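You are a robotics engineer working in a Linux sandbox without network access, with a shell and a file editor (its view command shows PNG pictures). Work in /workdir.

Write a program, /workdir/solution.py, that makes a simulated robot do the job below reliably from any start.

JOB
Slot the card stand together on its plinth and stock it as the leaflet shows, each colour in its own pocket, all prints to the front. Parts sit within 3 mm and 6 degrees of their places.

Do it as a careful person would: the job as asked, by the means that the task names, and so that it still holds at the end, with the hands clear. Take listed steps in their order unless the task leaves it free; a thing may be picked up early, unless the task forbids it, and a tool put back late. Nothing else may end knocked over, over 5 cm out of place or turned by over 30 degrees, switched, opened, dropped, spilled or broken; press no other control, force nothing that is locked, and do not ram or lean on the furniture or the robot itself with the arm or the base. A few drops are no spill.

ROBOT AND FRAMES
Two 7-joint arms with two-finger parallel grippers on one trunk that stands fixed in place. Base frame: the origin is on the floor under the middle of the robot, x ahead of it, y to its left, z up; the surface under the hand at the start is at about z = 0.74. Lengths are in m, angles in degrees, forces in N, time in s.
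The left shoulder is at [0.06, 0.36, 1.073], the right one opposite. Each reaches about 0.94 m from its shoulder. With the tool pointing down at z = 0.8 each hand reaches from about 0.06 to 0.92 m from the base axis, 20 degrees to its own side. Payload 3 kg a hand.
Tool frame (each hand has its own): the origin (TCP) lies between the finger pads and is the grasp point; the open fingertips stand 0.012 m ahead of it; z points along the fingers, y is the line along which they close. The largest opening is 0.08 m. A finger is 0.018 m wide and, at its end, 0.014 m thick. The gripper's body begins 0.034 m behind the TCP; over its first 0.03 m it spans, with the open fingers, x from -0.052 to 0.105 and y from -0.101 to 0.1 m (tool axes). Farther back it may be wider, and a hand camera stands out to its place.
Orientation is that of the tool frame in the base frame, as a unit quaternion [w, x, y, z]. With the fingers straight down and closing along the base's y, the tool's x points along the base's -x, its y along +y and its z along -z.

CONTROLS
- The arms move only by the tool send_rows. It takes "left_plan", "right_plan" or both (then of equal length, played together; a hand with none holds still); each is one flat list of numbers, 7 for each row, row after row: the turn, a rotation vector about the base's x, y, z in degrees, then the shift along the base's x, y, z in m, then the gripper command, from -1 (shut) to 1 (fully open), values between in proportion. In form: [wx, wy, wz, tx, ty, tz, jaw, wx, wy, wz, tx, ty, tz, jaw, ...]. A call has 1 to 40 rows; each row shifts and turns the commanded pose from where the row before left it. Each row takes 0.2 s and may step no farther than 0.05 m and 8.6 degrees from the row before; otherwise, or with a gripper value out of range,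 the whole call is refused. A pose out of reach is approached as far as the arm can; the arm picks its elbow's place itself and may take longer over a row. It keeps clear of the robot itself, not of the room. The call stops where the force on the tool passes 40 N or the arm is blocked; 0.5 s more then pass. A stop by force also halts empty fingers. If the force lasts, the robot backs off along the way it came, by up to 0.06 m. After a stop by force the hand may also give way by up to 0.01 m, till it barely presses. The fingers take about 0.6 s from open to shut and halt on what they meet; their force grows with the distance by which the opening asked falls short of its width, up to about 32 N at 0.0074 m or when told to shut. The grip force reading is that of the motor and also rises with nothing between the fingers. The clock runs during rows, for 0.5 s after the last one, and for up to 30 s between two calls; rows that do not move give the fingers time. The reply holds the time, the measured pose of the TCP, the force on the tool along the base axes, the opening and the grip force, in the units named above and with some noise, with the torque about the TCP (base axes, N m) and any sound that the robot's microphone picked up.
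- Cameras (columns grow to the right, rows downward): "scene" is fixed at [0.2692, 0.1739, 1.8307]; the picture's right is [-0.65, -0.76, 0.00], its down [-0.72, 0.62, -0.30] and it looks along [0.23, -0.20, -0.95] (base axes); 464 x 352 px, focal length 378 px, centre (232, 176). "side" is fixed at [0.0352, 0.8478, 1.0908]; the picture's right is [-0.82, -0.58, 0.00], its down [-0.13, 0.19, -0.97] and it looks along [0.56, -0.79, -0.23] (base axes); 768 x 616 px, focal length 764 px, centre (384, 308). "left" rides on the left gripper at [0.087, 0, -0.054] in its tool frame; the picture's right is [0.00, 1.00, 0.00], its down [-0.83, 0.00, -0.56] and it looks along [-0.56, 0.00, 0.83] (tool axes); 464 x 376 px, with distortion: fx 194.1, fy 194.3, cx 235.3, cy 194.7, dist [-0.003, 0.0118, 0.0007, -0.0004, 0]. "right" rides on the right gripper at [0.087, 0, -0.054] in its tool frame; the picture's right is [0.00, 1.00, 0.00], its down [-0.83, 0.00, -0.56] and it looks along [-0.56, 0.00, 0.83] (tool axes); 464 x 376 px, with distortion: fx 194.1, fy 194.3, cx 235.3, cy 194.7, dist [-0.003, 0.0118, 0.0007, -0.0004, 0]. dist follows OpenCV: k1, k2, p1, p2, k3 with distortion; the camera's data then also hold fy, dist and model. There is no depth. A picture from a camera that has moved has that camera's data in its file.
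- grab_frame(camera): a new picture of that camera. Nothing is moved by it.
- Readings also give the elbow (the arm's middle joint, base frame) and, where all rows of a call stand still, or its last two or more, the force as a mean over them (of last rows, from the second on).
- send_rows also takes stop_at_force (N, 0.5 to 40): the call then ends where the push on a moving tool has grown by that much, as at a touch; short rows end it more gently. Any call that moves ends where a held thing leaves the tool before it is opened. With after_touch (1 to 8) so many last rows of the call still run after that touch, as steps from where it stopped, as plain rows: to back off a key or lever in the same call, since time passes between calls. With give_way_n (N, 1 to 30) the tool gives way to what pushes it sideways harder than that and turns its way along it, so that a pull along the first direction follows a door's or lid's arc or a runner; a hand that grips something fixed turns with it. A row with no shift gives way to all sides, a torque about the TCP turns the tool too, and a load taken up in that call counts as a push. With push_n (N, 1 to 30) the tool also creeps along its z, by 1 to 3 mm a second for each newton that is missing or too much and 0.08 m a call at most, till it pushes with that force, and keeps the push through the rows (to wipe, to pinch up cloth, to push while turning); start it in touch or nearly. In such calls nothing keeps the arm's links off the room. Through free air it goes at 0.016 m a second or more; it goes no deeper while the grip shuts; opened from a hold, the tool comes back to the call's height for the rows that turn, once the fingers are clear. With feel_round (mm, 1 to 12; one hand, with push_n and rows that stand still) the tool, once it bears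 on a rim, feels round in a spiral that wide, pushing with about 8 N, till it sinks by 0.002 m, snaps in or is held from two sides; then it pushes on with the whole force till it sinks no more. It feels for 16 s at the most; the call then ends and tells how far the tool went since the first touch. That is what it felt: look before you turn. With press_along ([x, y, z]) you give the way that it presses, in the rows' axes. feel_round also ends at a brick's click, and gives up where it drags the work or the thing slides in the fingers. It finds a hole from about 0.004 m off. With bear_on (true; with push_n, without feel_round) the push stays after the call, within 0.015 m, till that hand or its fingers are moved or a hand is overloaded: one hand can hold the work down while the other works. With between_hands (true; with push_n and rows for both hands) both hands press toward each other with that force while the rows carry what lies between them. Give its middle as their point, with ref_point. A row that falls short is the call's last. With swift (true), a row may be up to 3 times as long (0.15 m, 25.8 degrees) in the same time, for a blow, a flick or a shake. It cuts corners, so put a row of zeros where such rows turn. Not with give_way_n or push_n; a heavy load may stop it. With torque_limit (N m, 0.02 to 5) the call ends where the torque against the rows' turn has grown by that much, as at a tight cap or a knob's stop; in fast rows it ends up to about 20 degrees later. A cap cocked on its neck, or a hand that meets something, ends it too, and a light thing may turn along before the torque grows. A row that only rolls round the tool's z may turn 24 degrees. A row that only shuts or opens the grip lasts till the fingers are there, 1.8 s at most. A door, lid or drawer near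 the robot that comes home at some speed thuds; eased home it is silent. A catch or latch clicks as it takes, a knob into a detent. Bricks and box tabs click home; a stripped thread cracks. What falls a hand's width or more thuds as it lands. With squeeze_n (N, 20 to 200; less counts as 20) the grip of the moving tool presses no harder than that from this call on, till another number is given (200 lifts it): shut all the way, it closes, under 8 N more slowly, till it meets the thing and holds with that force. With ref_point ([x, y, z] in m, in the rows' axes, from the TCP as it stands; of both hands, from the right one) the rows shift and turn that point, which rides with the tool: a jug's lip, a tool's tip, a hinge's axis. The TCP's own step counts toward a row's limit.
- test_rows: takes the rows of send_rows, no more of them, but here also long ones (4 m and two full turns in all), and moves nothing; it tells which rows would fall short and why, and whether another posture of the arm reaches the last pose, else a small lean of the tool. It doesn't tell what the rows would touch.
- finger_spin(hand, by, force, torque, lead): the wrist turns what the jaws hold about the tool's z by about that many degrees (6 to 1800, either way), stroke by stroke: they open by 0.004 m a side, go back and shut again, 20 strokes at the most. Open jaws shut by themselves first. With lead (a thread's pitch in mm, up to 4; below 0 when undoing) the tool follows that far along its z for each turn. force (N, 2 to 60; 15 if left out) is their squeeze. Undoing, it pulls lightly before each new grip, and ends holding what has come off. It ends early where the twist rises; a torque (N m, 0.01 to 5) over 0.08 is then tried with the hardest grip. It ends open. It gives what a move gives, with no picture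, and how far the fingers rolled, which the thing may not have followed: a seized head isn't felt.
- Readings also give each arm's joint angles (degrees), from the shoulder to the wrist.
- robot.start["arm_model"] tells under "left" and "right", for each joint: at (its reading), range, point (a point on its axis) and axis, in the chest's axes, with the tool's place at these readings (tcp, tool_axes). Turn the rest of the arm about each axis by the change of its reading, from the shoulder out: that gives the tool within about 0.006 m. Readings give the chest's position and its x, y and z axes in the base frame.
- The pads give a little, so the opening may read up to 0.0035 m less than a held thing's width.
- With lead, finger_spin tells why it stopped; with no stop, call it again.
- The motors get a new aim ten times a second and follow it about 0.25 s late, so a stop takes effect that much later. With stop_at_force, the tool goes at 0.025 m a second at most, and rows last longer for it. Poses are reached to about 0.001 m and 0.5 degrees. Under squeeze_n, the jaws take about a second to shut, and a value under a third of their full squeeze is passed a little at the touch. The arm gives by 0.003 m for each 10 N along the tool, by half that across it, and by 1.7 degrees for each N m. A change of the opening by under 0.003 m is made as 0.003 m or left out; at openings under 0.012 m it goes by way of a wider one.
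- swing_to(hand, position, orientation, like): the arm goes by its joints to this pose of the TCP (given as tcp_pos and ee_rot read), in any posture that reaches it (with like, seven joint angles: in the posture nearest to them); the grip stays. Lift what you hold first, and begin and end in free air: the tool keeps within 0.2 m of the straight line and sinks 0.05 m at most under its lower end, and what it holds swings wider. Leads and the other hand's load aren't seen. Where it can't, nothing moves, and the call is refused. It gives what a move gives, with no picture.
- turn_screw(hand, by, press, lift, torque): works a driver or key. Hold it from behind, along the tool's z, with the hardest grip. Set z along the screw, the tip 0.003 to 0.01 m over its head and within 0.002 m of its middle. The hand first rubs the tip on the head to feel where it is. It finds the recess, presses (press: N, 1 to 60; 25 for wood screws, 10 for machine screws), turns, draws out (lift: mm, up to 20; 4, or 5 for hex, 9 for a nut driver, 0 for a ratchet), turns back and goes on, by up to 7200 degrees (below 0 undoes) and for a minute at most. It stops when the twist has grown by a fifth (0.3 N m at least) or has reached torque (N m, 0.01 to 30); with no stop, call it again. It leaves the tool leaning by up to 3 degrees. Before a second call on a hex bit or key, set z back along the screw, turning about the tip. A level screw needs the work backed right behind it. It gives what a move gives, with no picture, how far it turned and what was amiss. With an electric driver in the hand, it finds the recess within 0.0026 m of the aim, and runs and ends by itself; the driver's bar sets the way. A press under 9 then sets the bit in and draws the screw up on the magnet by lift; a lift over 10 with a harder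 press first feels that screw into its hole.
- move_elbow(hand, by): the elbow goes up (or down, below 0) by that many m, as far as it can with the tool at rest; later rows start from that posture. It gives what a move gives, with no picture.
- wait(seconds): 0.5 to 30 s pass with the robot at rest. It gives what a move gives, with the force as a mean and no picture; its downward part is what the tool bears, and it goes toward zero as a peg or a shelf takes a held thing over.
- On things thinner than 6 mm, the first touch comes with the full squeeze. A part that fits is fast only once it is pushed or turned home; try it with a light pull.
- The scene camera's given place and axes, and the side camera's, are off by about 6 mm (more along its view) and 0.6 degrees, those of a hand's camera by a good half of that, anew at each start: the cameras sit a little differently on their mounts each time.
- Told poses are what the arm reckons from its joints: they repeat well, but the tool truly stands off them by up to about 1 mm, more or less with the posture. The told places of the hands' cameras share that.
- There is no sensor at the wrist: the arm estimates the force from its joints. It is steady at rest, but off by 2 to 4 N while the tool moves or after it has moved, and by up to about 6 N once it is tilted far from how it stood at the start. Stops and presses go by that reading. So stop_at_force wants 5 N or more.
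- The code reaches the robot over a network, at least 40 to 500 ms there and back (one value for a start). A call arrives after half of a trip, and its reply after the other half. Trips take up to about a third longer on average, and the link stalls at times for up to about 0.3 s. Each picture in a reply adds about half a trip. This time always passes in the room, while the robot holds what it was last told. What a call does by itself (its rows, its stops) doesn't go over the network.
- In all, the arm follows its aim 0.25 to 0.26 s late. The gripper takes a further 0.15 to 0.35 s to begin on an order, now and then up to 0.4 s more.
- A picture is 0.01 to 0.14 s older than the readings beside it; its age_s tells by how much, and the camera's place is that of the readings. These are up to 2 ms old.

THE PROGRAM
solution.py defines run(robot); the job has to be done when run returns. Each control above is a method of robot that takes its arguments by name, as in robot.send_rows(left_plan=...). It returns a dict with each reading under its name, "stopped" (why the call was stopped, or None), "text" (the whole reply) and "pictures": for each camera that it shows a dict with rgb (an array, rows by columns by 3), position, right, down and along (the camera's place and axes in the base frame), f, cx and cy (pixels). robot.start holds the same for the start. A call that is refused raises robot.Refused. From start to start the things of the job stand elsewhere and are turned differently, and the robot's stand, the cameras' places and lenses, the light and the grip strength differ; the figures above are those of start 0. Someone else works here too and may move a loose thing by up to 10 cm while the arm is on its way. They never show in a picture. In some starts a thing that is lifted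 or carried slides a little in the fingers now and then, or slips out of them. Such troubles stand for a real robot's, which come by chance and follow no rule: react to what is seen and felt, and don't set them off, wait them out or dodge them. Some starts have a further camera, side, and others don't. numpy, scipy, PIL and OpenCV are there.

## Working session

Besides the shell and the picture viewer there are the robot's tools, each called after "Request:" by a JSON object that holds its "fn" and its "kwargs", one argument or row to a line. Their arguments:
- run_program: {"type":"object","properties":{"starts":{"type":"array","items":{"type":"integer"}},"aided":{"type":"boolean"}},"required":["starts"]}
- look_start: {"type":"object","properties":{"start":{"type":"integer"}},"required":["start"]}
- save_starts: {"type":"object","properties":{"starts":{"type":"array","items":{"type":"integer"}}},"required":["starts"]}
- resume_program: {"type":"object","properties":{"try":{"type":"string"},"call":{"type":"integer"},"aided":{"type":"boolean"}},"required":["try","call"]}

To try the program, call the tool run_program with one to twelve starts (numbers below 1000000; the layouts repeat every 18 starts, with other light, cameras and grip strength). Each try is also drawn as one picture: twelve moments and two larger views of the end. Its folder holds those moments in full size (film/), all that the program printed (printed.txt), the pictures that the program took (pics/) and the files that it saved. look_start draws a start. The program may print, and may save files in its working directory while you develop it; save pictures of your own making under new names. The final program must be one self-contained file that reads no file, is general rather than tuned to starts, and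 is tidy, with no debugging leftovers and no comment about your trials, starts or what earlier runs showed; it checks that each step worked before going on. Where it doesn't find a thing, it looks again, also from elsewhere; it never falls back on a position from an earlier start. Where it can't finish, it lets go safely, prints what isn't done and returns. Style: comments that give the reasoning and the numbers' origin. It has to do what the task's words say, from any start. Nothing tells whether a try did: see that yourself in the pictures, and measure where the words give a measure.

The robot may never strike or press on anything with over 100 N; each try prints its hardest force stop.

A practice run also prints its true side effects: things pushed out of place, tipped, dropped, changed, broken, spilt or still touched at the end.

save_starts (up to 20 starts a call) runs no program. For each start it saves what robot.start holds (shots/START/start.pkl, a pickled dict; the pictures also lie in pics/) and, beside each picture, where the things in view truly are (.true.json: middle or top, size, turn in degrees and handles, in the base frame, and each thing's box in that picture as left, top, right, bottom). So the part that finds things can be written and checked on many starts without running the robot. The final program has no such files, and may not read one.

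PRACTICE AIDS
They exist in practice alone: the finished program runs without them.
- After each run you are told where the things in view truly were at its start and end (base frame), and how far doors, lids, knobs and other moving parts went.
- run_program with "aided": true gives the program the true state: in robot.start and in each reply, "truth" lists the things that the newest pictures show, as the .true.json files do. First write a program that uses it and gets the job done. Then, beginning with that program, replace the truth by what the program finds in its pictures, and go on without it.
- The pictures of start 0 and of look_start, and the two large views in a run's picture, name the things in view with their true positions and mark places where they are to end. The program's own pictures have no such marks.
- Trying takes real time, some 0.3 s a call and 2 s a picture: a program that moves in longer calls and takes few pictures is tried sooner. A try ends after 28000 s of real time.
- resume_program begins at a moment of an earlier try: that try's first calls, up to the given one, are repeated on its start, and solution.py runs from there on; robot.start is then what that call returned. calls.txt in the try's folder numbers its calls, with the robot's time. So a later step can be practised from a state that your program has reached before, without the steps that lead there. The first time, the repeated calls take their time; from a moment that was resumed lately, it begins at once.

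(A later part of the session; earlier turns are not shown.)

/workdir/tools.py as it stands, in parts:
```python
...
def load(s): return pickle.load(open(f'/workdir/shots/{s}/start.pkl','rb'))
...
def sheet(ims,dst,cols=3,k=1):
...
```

```bash
cd /workdir && cat src/c_body.py src/f_arm.py x_collect.py
```

```text
# ---------------------------------------------------------------- the robot's body

DOWN = turn("y", 180)  # fingers down, camera toward the robot
# The hand camera in the tool frame, from the task.
CAMERA = pose([0.087, 0, -0.054], np.c_[[0, 1, 0], [-0.8278, 0, -0.5611], [-0.5611, 0, 0.8278]])
# The gripper in the tool frame: spans from the task, split into the palm with its chamfer,
# the flange, the camera and the camera's rod.
PALM = boxes_mm([[-44, 26, -101, 101, -46, -34], [-52, 32, -101, 101, -112, -42],
                 [-65, 65, -70, 70, -160, -112], [72, 106, -20, 20, -86, -41],
                 [30, 75, -9, 9, -112, -64]])


def finger_boxes(gap):
    """Both fingers at an opening in mm: 18 x 14 mm at the tip, 26 mm thick at the root."""
    g = gap / 2
    one = [[-9, 9, g, g + 14, -8, 12], [-10, 10, g, g + 21, -18, -8], [-11, 11, g + 1, g + 27, -40, -18]]
    return boxes_mm(one + [[a, b, -d, -c, e, f] for a, b, c, d, e, f in one])


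class Solids:
    """Oriented boxes in the base frame: middles, axes (columns) and half sizes."""

    def __init__(self, bodies):
        self.middle = np.concatenate([put(T, B.mean(2)) for B, T in bodies])
        self.axes = np.concatenate([np.tile(T[:3, :3], (len(B), 1, 1)) for B, T in bodies])
        self.half = np.concatenate([(B[:, :, 1] - B[:, :, 0]) / 2 for B, _ in bodies])

    def to_points(self, points):
        """Distance from points (..., 3) to each box."""
        local = np.einsum("...mi,mij->...mj", points[..., None, :] - self.middle, self.axes)
        return np.linalg.norm(np.maximum(abs(local) - self.half, 0), axis=-1)

    def clearance(self, boxes, poses, far=0.04):
        """For each pose, how far `boxes` stay from these (separating axes; `far` at most)."""
        poses = np.asarray(poses).reshape(-1, 4, 4)
        middles = np.einsum("nij,bj->nbi", poses[:, :3, :3], boxes.mean(2)) + poses[:, None, :3, 3]
        half = (boxes[:, :, 1] - boxes[:, :, 0]) / 2
        n, b, m = np.nonzero(self.to_points(middles) - np.linalg.norm(half, axis=1)[:, None] < far)
        own, other = poses[n, :3, :3].transpose(0, 2, 1), self.axes[m].transpose(0, 2, 1)
        crossed = np.cross(own[:, :, None], other[:, None]).reshape(-1, 9, 3)
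        length = np.linalg.norm(crossed, axis=2, keepdims=True)
        lines = np.concatenate([own, other, np.where(length > 1e-4, crossed / (length + 1e-12), own[:, :1])], 1)
        gap = (abs(lines @ (middles[n, b] - self.middle[m])[..., None])
               - abs(lines @ poses[n, :3, :3]) @ half[b, :, None]
               - abs(lines @ self.axes[m]) @ self.half[m, :, None])
        out = np.full(len(poses), far)
        np.minimum.at(out, n, gap.max((1, 2)))
        return out

    def hide(self, points, eye):
        """Which of the points a box hides from the eye."""
        start = np.einsum("nmi,mij->nmj", points[:, None] - self.middle, self.axes)
        ray = np.einsum("mi,mij->mj", eye - self.middle, self.axes) - start
        ray[abs(ray) < 1e-9] = 1e-9
        a, b = (-self.half - start) / ray, (self.half - start) / ray
        enter, leave = np.minimum(a, b).max(2), np.maximum(a, b).min(2)
        return ((enter < leave) & (leave > 0) & (enter < 1)).any(1)


class Kinematics:
    """One arm after robot.start["arm_model"], for stacks of postures (joint angles in rad)."""

    # Balls that cover the links, as (from joint, to joint, share of the way, radius).
    BALLS = ([(1, 2, s, 0.075) for s in (0.5, 0.75, 1)] + [(3, 3, 0, 0.085)]
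             + [(3, 5, s, 0.08) for s in (0.25, 0.45, 0.65, 0.85)] + [(5, 5, 0, 0.08)])

    def __init__(self, model, chest):
        self.at = np.array(model["at"]) * DEG
        self.low, self.high = np.array(model["range"]).T * DEG
        self.points = put(chest, model["point"])
        axes = np.array(model["axis"]) @ chest[:3, :3].T
        self.axes = axes / np.linalg.norm(axes, axis=1, keepdims=True)
        self.home = chest @ pose(model["tcp"], Rotation.from_matrix(np.array(model["tool_axes"]).T).as_matrix())
        self.cross = np.cross(np.eye(3)[None], self.axes[:, None])
        self.side = np.sign(self.points[0, 1])  # 1 for the left arm, -1 for the right

    def chain(self, q):
        """Tool poses, and each joint's point and axis."""
        q = np.atleast_2d(q) - self.at
        R, p = np.tile(np.eye(3), (len(q), 1, 1)), np.zeros((len(q), 3))
        points, axes = [], []
        for j, K in enumerate(self.cross):
            points.append(R @ self.points[j] + p)
            axes.append(R @ self.axes[j])
            angle = q[:, j, None, None]
            R = R @ (np.eye(3) + np.sin(angle) * K + (1 - np.cos(angle)) * (K @ K))
            p = points[-1] - R @ self.points[j]
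        tool = np.tile(np.eye(4), (len(q), 1, 1))
        tool[:, :3, :3], tool[:, :3, 3] = R @ self.home[:3, :3], R @ self.home[:3, 3] + p
        return tool, np.stack(points, 1), np.stack(axes, 1)

    def balls(self, q):
        """Middles (n, balls, 3) and radii of the links, from the upper arm to the flange."""
        tool, points, _ = self.chain(q)
        middles = [points[:, a] + (points[:, b] - points[:, a]) * s for a, b, s, _ in self.BALLS]
        middles += [tool[:, :3, 3] - tool[:, :3, 2] * back for back in (0.17, 0.225)]
        return np.stack(middles, 1), np.array([ball[3] for ball in self.BALLS] + [0.06, 0.065])

    def solve(self, poses, seed=None):
        """Postures for tool poses, and the room (degrees) each leaves to its joint limits,
        which is below 0 where the pose is out of reach. Without a seed the elbow is up."""
        poses = np.asarray(poses).reshape(-1, 4, 4)
        if seed is None:
            q = np.tile(np.array([0, 15, 0, 120, 0, 45, 0]) * DEG, (len(poses), 1))
            wrist = poses[:, :3, 3] - 0.15 * poses[:, :3, 2] - self.points[0]
            q[:, 0] = -self.side * np.arctan2(wrist[:, 1], wrist[:, 0])
            twist = self.chain(q)[0][:, :3, :3].transpose(0, 2, 1) @ poses[:, :3, :3]
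            roll = -self.side * np.arctan2(twist[:, 1, 0] - twist[:, 0, 1], twist[:, 0, 0] + twist[:, 1, 1])
            centre = (self.low[6] + self.high[6]) / 2
            q[:, 6] = (roll - centre + np.pi) % (2 * np.pi) + centre - np.pi
        else:
            q = np.broadcast_to(seed, (len(poses), 7)).copy()
        for step in range(24):
            tool, points, axes = self.chain(q)
            error = np.c_[poses[:, :3, 3] - tool[:, :3, 3], 0.3 * Rotation.from_matrix(
                poses[:, :3, :3] @ tool[:, :3, :3].transpose(0, 2, 1)).as_rotvec()]
            J = np.concatenate([np.cross(axes, tool[:, None, :3, 3] - points), 0.3 * axes], 2)
            back = J @ np.linalg.inv(J.transpose(0, 2, 1) @ J + 2e-4 * np.eye(6))
            # The spare freedom keeps the elbow up and the joints 25 degrees off their limits.
            wish = np.maximum(self.low + 25 * DEG - q, 0) + np.minimum(self.high - 25 * DEG - q, 0)
            wish[:, 2] -= 0.25 * q[:, 2]
            wish *= step < 18 and seed is None
            move = (back @ (error - np.einsum("nj,njk->nk", wish, J))[..., None])[..., 0] + wish
            move *= np.minimum(1, 0.4 / (abs(move).max(1, keepdims=True) + 1e-9))
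            q = np.clip(q + move, self.low, self.high)
        room = np.minimum(q - self.low, self.high - q)
        room[:, 3] = np.minimum(room[:, 3], q[:, 3] - 30 * DEG)  # at 27 degrees the arm is stretched
        return q, np.where(np.linalg.norm(error, axis=1) < MM, room.min(1) / DEG, -1)


# ---------------------------------------------------------------- moving one arm

class Trouble(Exception):
    """A step did not work out; the text says how."""


class Arm:
    """Keeps the commanded pose of one hand, since rows are steps from that pose."""

    def __init__(self, robot, name, readings):
        self.robot, self.name, self.readings = robot, name, readings
        chest = pose(readings["chest position"], np.array(readings["chest axes"]).T)
        self.model = Kinematics(robot.start["arm_model"][name], chest)
        self.aim = self.tool
        self.opening = self.gap  # asked, in mm
        self.load = None         # the thing in the fingers

    @property
    def tool(self):
        w, x, y, z = self.readings[self.name + "_ee_rot"]
        return pose(self.readings[self.name + "_tcp_pos"], Rotation.from_quat([x, y, z, w]).as_matrix())

    @property
    def joints(self):
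        return np.array(self.readings[self.name + "_joint angles"]) * DEG

    @property
    def gap(self):
        return self.readings[self.name + "_finger_gap"] / MM

    @property
    def force(self):
        return np.array(self.readings[self.name + "_ft_force"])

    def rows(self, poses, **options):
        """One row for each pose. Returns why the arm stopped early, or None."""
        for first in range(0, len(poses), 40):
            plan, passed = [], [self.aim]
            for T in poses[first:first + 40]:
                # The robot rounds rows to four decimals; the aim follows the rounded steps.
                spin = Rotation.from_matrix(T[:3, :3] @ self.aim[:3, :3].T).as_rotvec(degrees=True).round(4)
                step = (T[:3, 3] - self.aim[:3, 3]).round(4)
                self.aim = pose(self.aim[:3, 3] + step,
                                Rotation.from_rotvec(spin, degrees=True).as_matrix() @ self.aim[:3, :3])
                passed.append(self.aim)
                plan += [*spin, *step, min(self.opening / 40 - 1, 1)]
            reply = self.robot.send_rows(**{self.name + "_plan": [float(v) for v in plan]}, **options)
            self.readings.update(reply)
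            why = reply["stopped"] or next((str(v) for k, v in reply.items() if "out of reach" in k), None)
            if why:
                self.aim = self._aim_after_stop(passed, why)
                return why
        return None

    def _aim_after_stop(self, passed, why):
        """After a touch the aim lies on the rows' line, after other stops at the tool."""
        if "row's line" not in why:
            return self.tool
        line = [between(A, B, s) for A, B in zip(passed, passed[1:]) for s in np.linspace(0, 1, 21)]
        return min(line, key=lambda T: np.hypot(*apart(T, self.tool)))

    def line(self, *goals, step=30, **options):
        """Straight through the goals, at `step` mm and at most 8 degrees a row."""
        poses, here = [], self.aim
        for goal in goals:
            mm, degrees = apart(here, goal)
            count = int(max(mm / step, degrees / min(8, step))) + 1
            poses += [between(here, goal, (i + 1) / count) for i in range(count)]
            here = goal
        return self.rows(poses, **options)

    def jaws(self, opening, **options):
        self.opening = opening
        self.rows([self.aim], **options)

    def swing(self, goal, posture):
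        """By the joints to a pose. Returns why that failed, or None."""
        x, y, z, w = Rotation.from_matrix(goal[:3, :3]).as_quat()
        try:
            reply = self.robot.swing_to(hand=self.name, position=goal[:3, 3].tolist(),
                                        orientation=[float(v) for v in (w, x, y, z)],
                                        like=(posture / DEG).tolist())
        except self.robot.Refused as refusal:
            return str(refusal)
        self.readings.update(reply)
        self.aim = goal if not reply["stopped"] and max(apart(goal, self.tool)) < 3 else self.tool
        return reply["stopped"]


import pickle,time
def eye(cam,yaw,tilt):
    R=turn('z',yaw)@turn('y',tilt)@DOWN
    return pose(np.array(cam)-R[:3,:3]@CAMERA[:3,3])@R
def eye_at(at,yaw,tilt,d):
    R=turn('z',yaw)@turn('y',tilt)@DOWN; C=R@CAMERA
    v=C[:3,2]-0.22*C[:3,1]; v/=np.linalg.norm(v)
    return eye(np.array(at)-v*d,yaw,tilt)
def run(robot):
    rd=dict(robot.start); A={h:Arm(robot,h,rd) for h in HANDS}; log=[]
    P=[t for t in robot.start['truth'] if 'plinth' in t['name']][0]; at=np.array(P['centre'])+[0,0,.008]
    def go(h,T,shot=True):
        a=A[h]; q,room=a.model.solve(T); t0=rd['time_s']; t=time.time()
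        why=a.swing(T,q[0])
        print(h,np.round(q[0]/DEG),round(room[0]),'dq',round(abs(a.joints-q[0]).max()/DEG,1),np.round(apart(T,a.tool),2),round(rd['time_s']-t0,1),round(time.time()-t,1),why)
        if shot:
            p=robot.grab_frame(camera=h)['pictures'][h]
            log.append((h,p,{k:v for k,v in rd.items() if k not in('truth','pictures','text','arm_model')}))
    for h in HANDS: A[h].line(pose(np.r_[A[h].aim[:2,3],1.1])@DOWN)
    go('left',pose([0.3,0.55,1.1])@DOWN,False)
    for c,yaw,t in [((0.36,-0.36,1.16),0,8),((0.62,-0.48,1.16),0,15),((0.66,-0.2,1.16),0,15),((0.5,-0.02,1.15),0,0),((0.33,-0.1,1.15),0,5)]: go('right',eye(c,yaw,t))
    for yaw,t,d in [(0,0,.23),(0,25,.23),(75,10,.24),(-40,10,.25)]: go('right',eye_at(at,yaw,t,d))
    go('right',eye((0.5,-0.2,1.15),0,0),False)
    go('right',pose([0.3,-0.55,1.1])@DOWN,False)
    for c,yaw,t in [((0.34,0.36,1.16),0,8),((0.62,0.42,1.16),0,15),((0.5,0.12,1.15),0,0)]: go('left',eye(c,yaw,t))
    for yaw,t,d in [(0,0,.23),(0,25,.23),(-90,10,.24),(-45,0,.24)]: go('left',eye_at(at,yaw,t,d))
    pickle.dump((log,robot.start['truth'],robot.start['arm_model']),open('log.pkl','wb'))
```

```bash
cd /workdir && cat tools.py core0.py meas.py dev.py
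```

```text
import pickle, json, numpy as np, cv2
from PIL import Image
def load(s): return pickle.load(open(f'/workdir/shots/{s}/start.pkl','rb'))
def truth(s,c='scene'): return json.load(open(f'/workdir/shots/{s}/pics/000_{c}.true.json'))['things']
def crop(src,dst,box=None,k=3):
    im=Image.open(src) if isinstance(src,str) else Image.fromarray(src)
    if box: im=im.crop(box)
    im=im.resize((int(im.width*k),int(im.height*k)),Image.LANCZOS); im.save(dst)
def sheet(ims,dst,cols=3,k=1):
    ims=[np.array(Image.open(i).convert('RGB')) if isinstance(i,str) else i for i in ims]
    ims=[cv2.resize(i,None,fx=k,fy=k,interpolation=cv2.INTER_CUBIC if k>1 else cv2.INTER_AREA) if k!=1 else i for i in ims]
    h=max(i.shape[0] for i in ims); w=max(i.shape[1] for i in ims)
    rows=(len(ims)+cols-1)//cols
    o=np.zeros((rows*h,cols*w,3),np.uint8)
    for n,i in enumerate(ims):
        r,c=divmod(n,cols); o[r*h:r*h+i.shape[0],c*w:c*w+i.shape[1]]=i
    Image.fromarray(o).save(dst)
import numpy as np, cv2
from scipy.spatial.transform import Rotation as Rot
def pose(p=(0,0,0),R=None):
    T=np.eye(4); T[:3,3]=p
    if R is not None: T[:3,:3]=R
    return T
def turn(ax,a): return Rot.from_euler(ax,a,degrees=True).as_matrix()
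def inv(T): return pose(-T[:3,:3].T@T[:3,3],T[:3,:3].T)
def app(T,P): return np.asarray(P)@T[:3,:3].T+T[:3,3]
def step(v): return pose(v[:3],Rot.from_rotvec(v[3:6]).as_matrix())
def unstep(T): return np.r_[T[:3,3],Rot.from_matrix(T[:3,:3]).as_rotvec()]
class Shape:
    def __init__(s,solid,cut=()):
        solid=np.array(solid,float).reshape(-1,3,2)/1000; cut=np.array(cut,float).reshape(-1,3,2)/1000
        g=[np.unique(np.round(np.r_[solid[:,a].ravel(),cut[:,a].ravel()],8)) for a in range(3)]
        mid=np.stack(np.meshgrid(*[(x[1:]+x[:-1])/2 for x in g],indexing='ij'),-1)
        ins=lambda B:((mid[...,None,:]>B[:,:,0])&(mid[...,None,:]<B[:,:,1])).all(-1).any(-1)
        full=ins(solid)&~ins(cut)
        s.boxes=[]
        left=full.copy()
        for i in np.argwhere(full):
            if not left[tuple(i)]: continue
            j=i+1
            for a in range(3):
                while j[a]<full.shape[a]:
                    j[a]+=1
                    if not full[tuple(map(slice,i,j))].all(): j[a]-=1; break
            left[tuple(map(slice,i,j))]=False
            s.boxes.append([[g[a][i[a]],g[a][j[a]]] for a in range(3)])
        s.boxes=np.array(s.boxes)
        F=np.pad(full,1); E=[]
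        for a in range(3):
            b,c=(a+1)%3,(a+2)%3; G=F.transpose(a,b,c)
            for j in range(len(g[b])):
                for k in range(len(g[c])):
                    last=None
                    for i in range(len(g[a])-1):
                        q=G[i+1,j:j+2,k:k+2]; key=None
                        if q.sum() in(1,3):
                            conv=q.sum()==1; u,v=np.argwhere(q==conv)[0]; sg=-1 if conv else 1
                            key=(sg*(2*u-1),sg*(2*v-1),conv)
                            e=np.zeros((4,3)); e[:2,b]=g[b][j]; e[:2,c]=g[c][k]; e[:2,a]=g[a][i:i+2]; e[2,b]=key[0]; e[3,c]=key[1]
                            if key==last: E[-1][1,a]=g[a][i+1]
                            else: E.append(e)
                        last=key
        s.edges=np.array(E)
class View:
    def __init__(s,name,pic):
        s.name=name; s.rgb=np.asarray(pic['rgb']); 
        R=np.c_[pic['right'],pic['down'],pic['along']]; u,_,vt=np.linalg.svd(R)
        s.told=pose(pic['position'],u@vt); s.T=s.told.copy()
        s.f=np.array([pic['f'],pic.get('fy',pic['f'])]); s.c=np.array([pic['cx'],pic['cy']])-0.5
        s.k=np.array(pic.get('dist',[0]*5),float)
        s.img=s.rgb.astype(np.float32)
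    def pix(s,C):
        z=np.maximum(C[...,2],1e-3); x=np.clip(C[...,0]/z,-3,3); y=np.clip(C[...,1]/z,-3,3); r=x*x+y*y; k=s.k
        q=1+r*(k[0]+r*(k[1]+r*k[4]))
        return np.stack([x*q+2*k[2]*x*y+k[3]*(r+2*x*x),y*q+k[2]*(r+2*y*y)+2*k[3]*x*y],-1)*s.f+s.c
    def proj(s,P): return s.pix(app(inv(s.T),P))
def hidden(P,eye,bodies):
    out=np.zeros(len(P),bool)
    for B,T in bodies:
        Ti=inv(T); a=app(Ti,P); d=app(Ti,eye)-a; d=np.where(abs(d)<1e-9,1e-9,d)
        t=(B[None]-a[:,None,:,None])/d[:,None,:,None]
        n=t.min(-1).max(-1); f=t.max(-1).min(-1)
        out|=((n<f)&(f>0)&(n<1)).any(1)
    return out
def fingers(gap,m=2):
    g=gap*500
    B=[[-10-m,10+m,g-1-m,g+15+m,-12,12+m],[-11-m,11+m,g-m,g+22+m,-24,-8],[-11-m,11+m,g-m,g+30+m,-50,-20]]
    B+=[[b[0],b[1],-b[3],-b[2],b[4],b[5]] for b in B]+[[-33,33,-110,110,-100,-38]]
    return np.array(B,float).reshape(-1,3,2)/1000
CAM=pose([0.087,0,-0.054],np.c_[[0,1,0],[-0.8278,0,-0.5611],[-0.5611,0,0.8278]])
def samples(v,shape,T,bodies,sp=7):
    E=shape.edges; a=v.proj(app(T,E[:,0])); b=v.proj(app(T,E[:,1]))
    n=np.clip(np.linalg.norm(a-b,axis=1)/sp,0,60).astype(int)
    idx=np.repeat(np.arange(len(E)),n); t=np.concatenate([(np.arange(k)+.5)/k for k in n if k]+[[]])
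    P=E[idx,0]+(E[idx,1]-E[idx,0])*t[:,None]
    W=app(T,P+(E[idx,2]+E[idx,3])*2e-4); uv=v.proj(W); h,w=v.rgb.shape[:2]
    ok=(uv>4).all(1)&(uv<[w-5,h-5]).all(1)&(app(inv(v.T),W)[:,2]>0.02)
    ok&=~hidden(W,v.T[:3,3],bodies+([(fingers(0.08),v.T@inv(CAM))] if v.name in('left','right') else []))
    return idx[ok],t[ok]
def measure(v,shape,T,idx,t,R):
    E=shape.edges; d=E[idx,1]-E[idx,0]; P=E[idx,0]+d*t[:,None]
    uv=v.proj(app(T,P)); tg=v.proj(app(T,P+d*1e-3))-uv; tg/=np.linalg.norm(tg,axis=1)[:,None]+1e-12
    n=np.c_[-tg[:,1],tg[:,0]]; s=np.arange(-R-1,R+1.01,0.25)
    G=(uv[:,None,None]+n[:,None,None]*s[None,None,:,None]+tg[:,None,None]*np.linspace(-2,2,5)[None,:,None,None]).astype(np.float32)
    G=G.reshape(len(uv),-1,2)
    I=cv2.remap(v.img,G[...,0],G[...,1],cv2.INTER_CUBIC).reshape(len(uv),5,len(s),3).mean(1)
    g=np.linalg.norm(I[:,4:]-I[:,:-4],axis=2); s=s[2:-2]
    pk=(g[:,1:-1]>=g[:,:-2])&(g[:,1:-1]>g[:,2:])
    sc=pk*g[:,1:-1]*np.exp(-0.5*(s[1:-1]/(R*.6))**2); j=sc.argmax(1)+1; i=np.arange(len(j))
    off=s[j]+0.25*np.clip(0.5*(g[i,j-1]-g[i,j+1])/(g[i,j-1]-2*g[i,j]+g[i,j+1]-1e-9),-1,1)
    w=np.clip((g[i,j]-4)/15,0,1)*(sc.max(1)>0)
    return uv+n*off[:,None],n,w
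def draw(v,items,k=3,bodies=None):
    im=cv2.resize(v.rgb,None,fx=k,fy=k,interpolation=cv2.INTER_CUBIC)
    bodies=bodies or [(s.boxes,T) for s,T in items]
    for s,T in items:
        idx,t=samples(v,s,T,bodies,2); E=s.edges
        for u in v.proj(app(T,E[idx,0]+(E[idx,1]-E[idx,0])*t[:,None])):
            x,y=np.round((u+.5)*k-.5).astype(int); im[y,x]=(255,0,255)
            if k>2: im[y,x+1]=(255,0,255)
    return im
def ortho(v,T,xr,yr,k=8):
    x,y=np.meshgrid(np.arange(xr[0],xr[1],1/k),np.arange(yr[1],yr[0],-1/k))
    uv=v.proj(app(T,np.stack([x,y,0*x],-1)/1000)).astype(np.float32)
    return cv2.remap(v.rgb,uv[...,0],uv[...,1],cv2.INTER_CUBIC)
def grid(im,xr,yr,k=8,stp=10):
    im=im.copy()
    for x in range(int(np.ceil(xr[0]/stp))*stp,int(xr[1]),stp):
        im[::6,int((x-xr[0])*k)]=(255,0,0); cv2.putText(im,str(x),(int((x-xr[0])*k)+2,12),0,0.45,(255,0,0),1)
    for y in range(int(np.floor(yr[1]/stp))*stp,int(yr[0]),-stp):
        im[int((yr[1]-y)*k),::6]=(255,0,0); cv2.putText(im,str(y),(2,int((yr[1]-y)*k)-2),0,0.45,(255,0,0),1)
    return im
from core0 import *
from tools import *
from scipy.optimize import least_squares
def views(f):
    L=pickle.load(open(f,'rb')); V=[]
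    for r in L:
        n,p=list(r['pictures'].items())[0]; v=View(n,p); v.state=r.get('state'); V.append(v)
    return V
def fit(V,model,x0,sig,Rs=(8,6,4,3,2,2,1.5),extra=[]):
    """model(x)-> (list of (shape,T, viewset), list of camera T)"""
    x=np.array(x0,float); sig=np.array(sig,float)
    for R in Rs:
        items,cams=model(x); M=[]
        for v,c in zip(V,cams): v.T=c
        for i,v in enumerate(V):
            for k,(s,T,vs) in enumerate(items):
                if vs is not None and i not in vs: continue
                idx,t=samples(v,s,T,[(a.boxes,b) for a,b,q in items if q is None or i in q]+extra,4)
                if len(idx): M.append((i,k,idx,t,*measure(v,s,T,idx,t,R)))
        def res(x):
            items,cams=model(x); o=[]
            for i,k,idx,t,uv,n,w in M:
                s,T,_=items[k]; E=s.edges; V[i].T=cams[i]
                o.append(((V[i].proj(app(T,E[idx,0]+(E[idx,1]-E[idx,0])*t[:,None]))-uv)*n).sum(1))
            return o
        W=np.concatenate([m[-1] for m in M])
        for it in range(3):
            r=np.concatenate(res(x)); J=np.array([(np.concatenate(res(x+np.eye(len(x))[j]*sig[j]*1e-2))-r)*100 for j in range(len(x))]).T
            w=W/(1+(r/(R*.25))**2)/0.3**2
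            H=J.T@(J*w[:,None])+np.eye(len(x)); x=x-sig*np.linalg.solve(H,J.T@(w*r)+(x-x0)/sig)
    o=res(x); 
    print('med res',[round(float(np.median(abs(a[m[-1]>.5]))),2) for a,m in zip(o,M)])
    return x,sig*np.sqrt(np.diag(np.linalg.inv(H)))
def plinth(a=70,w=5.6,y0=-55,y1=82,sx=35.5,sy=-73,sw=5.6):
    return Shape([[-100,100,-89,89,-16,0]],[[-a-w/2,-a+w/2,y0,y1,-12,0],[a-w/2,a+w/2,y0,y1,-12,0],[-sx,sx,sy-sw/2,sy+sw/2,-12,0]])
def tool(st,h):
    q=st[h+'_ee_rot']; return pose(st[h+'_tcp_pos'],Rot.from_quat([q[1],q[2],q[3],q[0]]).as_matrix())
def calib(A):
    c=pickle.load(open('cal1.pkl','rb'))
    for v in A:
        if v.name in('left','right'): v.T=v.told@step(c[3:9] if v.name=='right' else c[9:15])
        v.T0=v.T.copy()
    return A
from core0 import *
def quat(q): return Rot.from_quat([q[1],q[2],q[3],q[0]]).as_matrix()
DOWN=np.diag([-1.,1,-1])
np.set_printoptions(precision=2,suppress=True,linewidth=170)
class D:
    def __init__(s,robot):
        s.rb=robot; s.r=robot.start; s.j={'left':1.,'right':1.}; s.cmd={h:s.meas(h) for h in s.j}; s.log=[]
    def meas(s,h): return pose(s.r[h+'_tcp_pos'],quat(s.r[h+'_ee_rot']))
    def rows(s,h,rw,tag='',**k):
        rw=np.array(rw,float).reshape(-1,6)
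        s.r=r=s.rb.send_rows(**{h+'_plan':[float(x) for x in np.c_[rw,np.full(len(rw),s.j[h])].ravel()]},**k)
        for a in rw: s.cmd[h]=pose(s.cmd[h][:3,3]+a[3:],Rot.from_rotvec(a[:3],degrees=True).as_matrix()@s.cmd[h][:3,:3])
        if r['stopped']: s.cmd[h]=s.meas(h)
        s.say(h,tag); return r
    def err(s,h,T=None):
        T=s.meas(h) if T is None else T; C=s.cmd[h]
        return np.r_[(T[:3,3]-C[:3,3])*1000,Rot.from_matrix(T[:3,:3]@C[:3,:3].T).as_rotvec(degrees=True)]
    def say(s,h,tag):
        r=s.r; print(tag,r['time_s'],r[h+'_tcp_pos'],'err',s.err(h),'F',r[h+'_ft_force'],r['stopped'] or '')
    def go(s,h,p,R,v=0.04,hold=0,tag='go',**k):
        C=s.cmd[h]; d=np.array(p)-C[:3,3]; w=Rot.from_matrix(R@C[:3,:3].T).as_rotvec(degrees=True)
        n=int(max(np.linalg.norm(d)/v,np.linalg.norm(w)/8))+1
        return s.rows(h,[*(w/n),*(d/n)]*n+[0]*6*hold,tag,**k)
    def jaw(s,h,gap,**k):
        s.j[h]=max(-1,gap/0.04-1); return s.rows(h,[0]*6,'jaw',**k)
    def shot(s,c):
        r=s.rb.grab_frame(camera=c); r['state']={k:v for k,v in s.r.items() if k not in('truth','pictures')}; r.pop('truth',None); s.log.append(r); return View(c,r['pictures'][c])
```

Request:
{"fn": "run_program", "kwargs": {
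  "starts": [0],
  "aided": true
}}

```text
start 0: the program ran to its end; ended at 46 s after 37 calls; force stops 0; side effects: none; picture: runs/007_start0/film.png
truly, at the start (base frame, m): card stand plinth middle [0.516, -0.044, 0.748], turned -94.0 degrees; price sign middle [0.38, 0.315, 0.77], turned -72.0 degrees; low cross board middle [0.423, 0.329, 0.777], turned -72.0 degrees; cross board middle [0.466, 0.342, 0.792], turned -72.0 degrees; cross board middle [0.509, 0.356, 0.792], turned -72.0 degrees; tall cross board middle [0.552, 0.37, 0.797], turned -72.0 degrees; stepped cheek middle [0.595, 0.384, 0.802], turned -72.0 degrees; stepped cheek middle [0.637, 0.398, 0.802], turned -72.0 degrees; pocket shelf middle [0.3, -0.325, 0.773], turned -87.0 degrees; pocket shelf middle [0.404, -0.31, 0.778], turned -90.0 degrees; pocket shelf middle [0.463, -0.31, 0.778], turned -90.0 degrees; note card pack middle [0.578, -0.366, 0.798], turned -90.0 degrees; note card pack middle [0.632, -0.24, 0.798], turned 72.0 degrees; note card pack middle [0.522, -0.366, 0.798], turned -90.0 degrees; note card pack middle [0.7, -0.311, 0.79], turned -121.0 degrees; note card pack middle [0.578, -0.254, 0.798], turned -90.0 degrees
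truly, at the end (base frame, m): card stand plinth middle [0.516, -0.044, 0.748], turned -94.0 degrees; price sign middle [0.38, 0.315, 0.77], turned -72.0 degrees; low cross board middle [0.423, 0.329, 0.777], turned -72.0 degrees; cross board middle [0.466, 0.342, 0.792], turned -72.0 degrees; cross board middle [0.509, 0.356, 0.792], turned -72.0 degrees; tall cross board middle [0.552, 0.37, 0.797], turned -72.0 degrees; stepped cheek middle [0.595, 0.384, 0.802], turned -72.0 degrees; stepped cheek middle [0.637, 0.398, 0.802], turned -72.0 degrees; pocket shelf middle [0.3, -0.325, 0.773], turned -87.0 degrees; pocket shelf middle [0.404, -0.31, 0.778], turned -90.0 degrees; pocket shelf middle [0.463, -0.31, 0.778], turned -90.0 degrees; note card pack middle [0.578, -0.366, 0.798], turned -90.0 degrees; note card pack middle [0.632, -0.24, 0.798], turned 72.0 degrees; note card pack middle [0.522, -0.366, 0.798], turned -90.0 degrees; note card pack middle [0.7, -0.311, 0.79], turned -121.0 degrees; note card pack middle [0.578, -0.254, 0.798], turned -90.0 degrees
left [-38. -46.   0. 155.   0.  71. -38.] 19 dq 0.2 [0.32 0.26] 2.2 1.3 None
right [ -0. -26.  -0. 140.  -0.  74.  -0.] 34 dq 1.6 [0.44 0.16] 1.5 0.8 None
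right [-10.  27.  -0.  77.  -3.  91. -10.] 47 dq 1.2 [0.38 0.24] 2.7 1.4 None
right [12. 40.  0. 56.  3. 99. 13.] 26 dq 0.3 [1.52 0.24] 1.6 0.8 None
right [33. 13. -0. 98. -0. 69. 33.] 68 dq 1.2 [0.92 0.2 ] 2.8 1.4 None
right [ 35. -17.   0. 134.   3.  68.  34.] 40 dq 3.1 [0.54 0.37] 2.7 1.3 None
right [ 35.  14.  -0. 126.  -0.  41.  35.] 48 dq 3.6 [0.63 0.34] 1.8 0.9 None
right [27. 35.  0. 91. 11. 76. 23.] 61 dq 0.5 [1.22 0.18] 1.9 1.0 None
right [ 38.  19.  -0. 114.  -7.  55. -32.] 60 dq 1.1 [0.49 0.28] 2.2 1.1 None
right [ 30.  14.   0. 121.  12.  49.  62.] 53 dq 0.3 [0.48 0.25] 3.1 1.6 None
right [ 17.  -1.  -0. 115.  -0.  65.  17.] 59 dq 4.1 [0.49 0.16] 2.1 1.0 None
right [-38. -46.   0. 155.   0.  71. -38.] 19 dq 0.1 [0.73 0.16] 2.3 1.3 None
left [  0. -30.   0. 143.   0.  75.   0.] 31 dq 0.2 [0.66 0.26] 1.9 1.0 None
left [-5. 25. -0. 79. -1. 90. -5.] 49 dq 2.6 [0.22 0.13] 2.7 1.4 None
left [ 24.   4.   0. 109.   0.  66.  24.] 65 dq 8.8 [0.51 0.26] 2.5 1.2 None
left [ 41.  22.   0. 113.   0.  45.  41.] 61 dq 0.8 [0.66 0.2 ] 2.4 1.2 None
left [33. 44.  0. 76. 13. 81. 29.] 46 dq 2.0 [0.79 0.26] 2.1 1.1 None
left [ 45.  27.  -0. 102.  -8.  58. -40.] 72 dq 1.8 [0.61 0.18] 2.7 1.4 None
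left [ 42.  20.   0. 114.   0.  46.  -3.] 60 dq 0.6 [0.72 0.26] 2.5 1.2 None
```

```bash
cd /workdir && python3 -c "
from tools import *
L,T,M=pickle.load(open('runs/007_start0/log.pkl','rb'))
sheet([p['rgb'] for h,p,r in L],'v/a.png',4,0.9)
"
```

```text
(no output)
```

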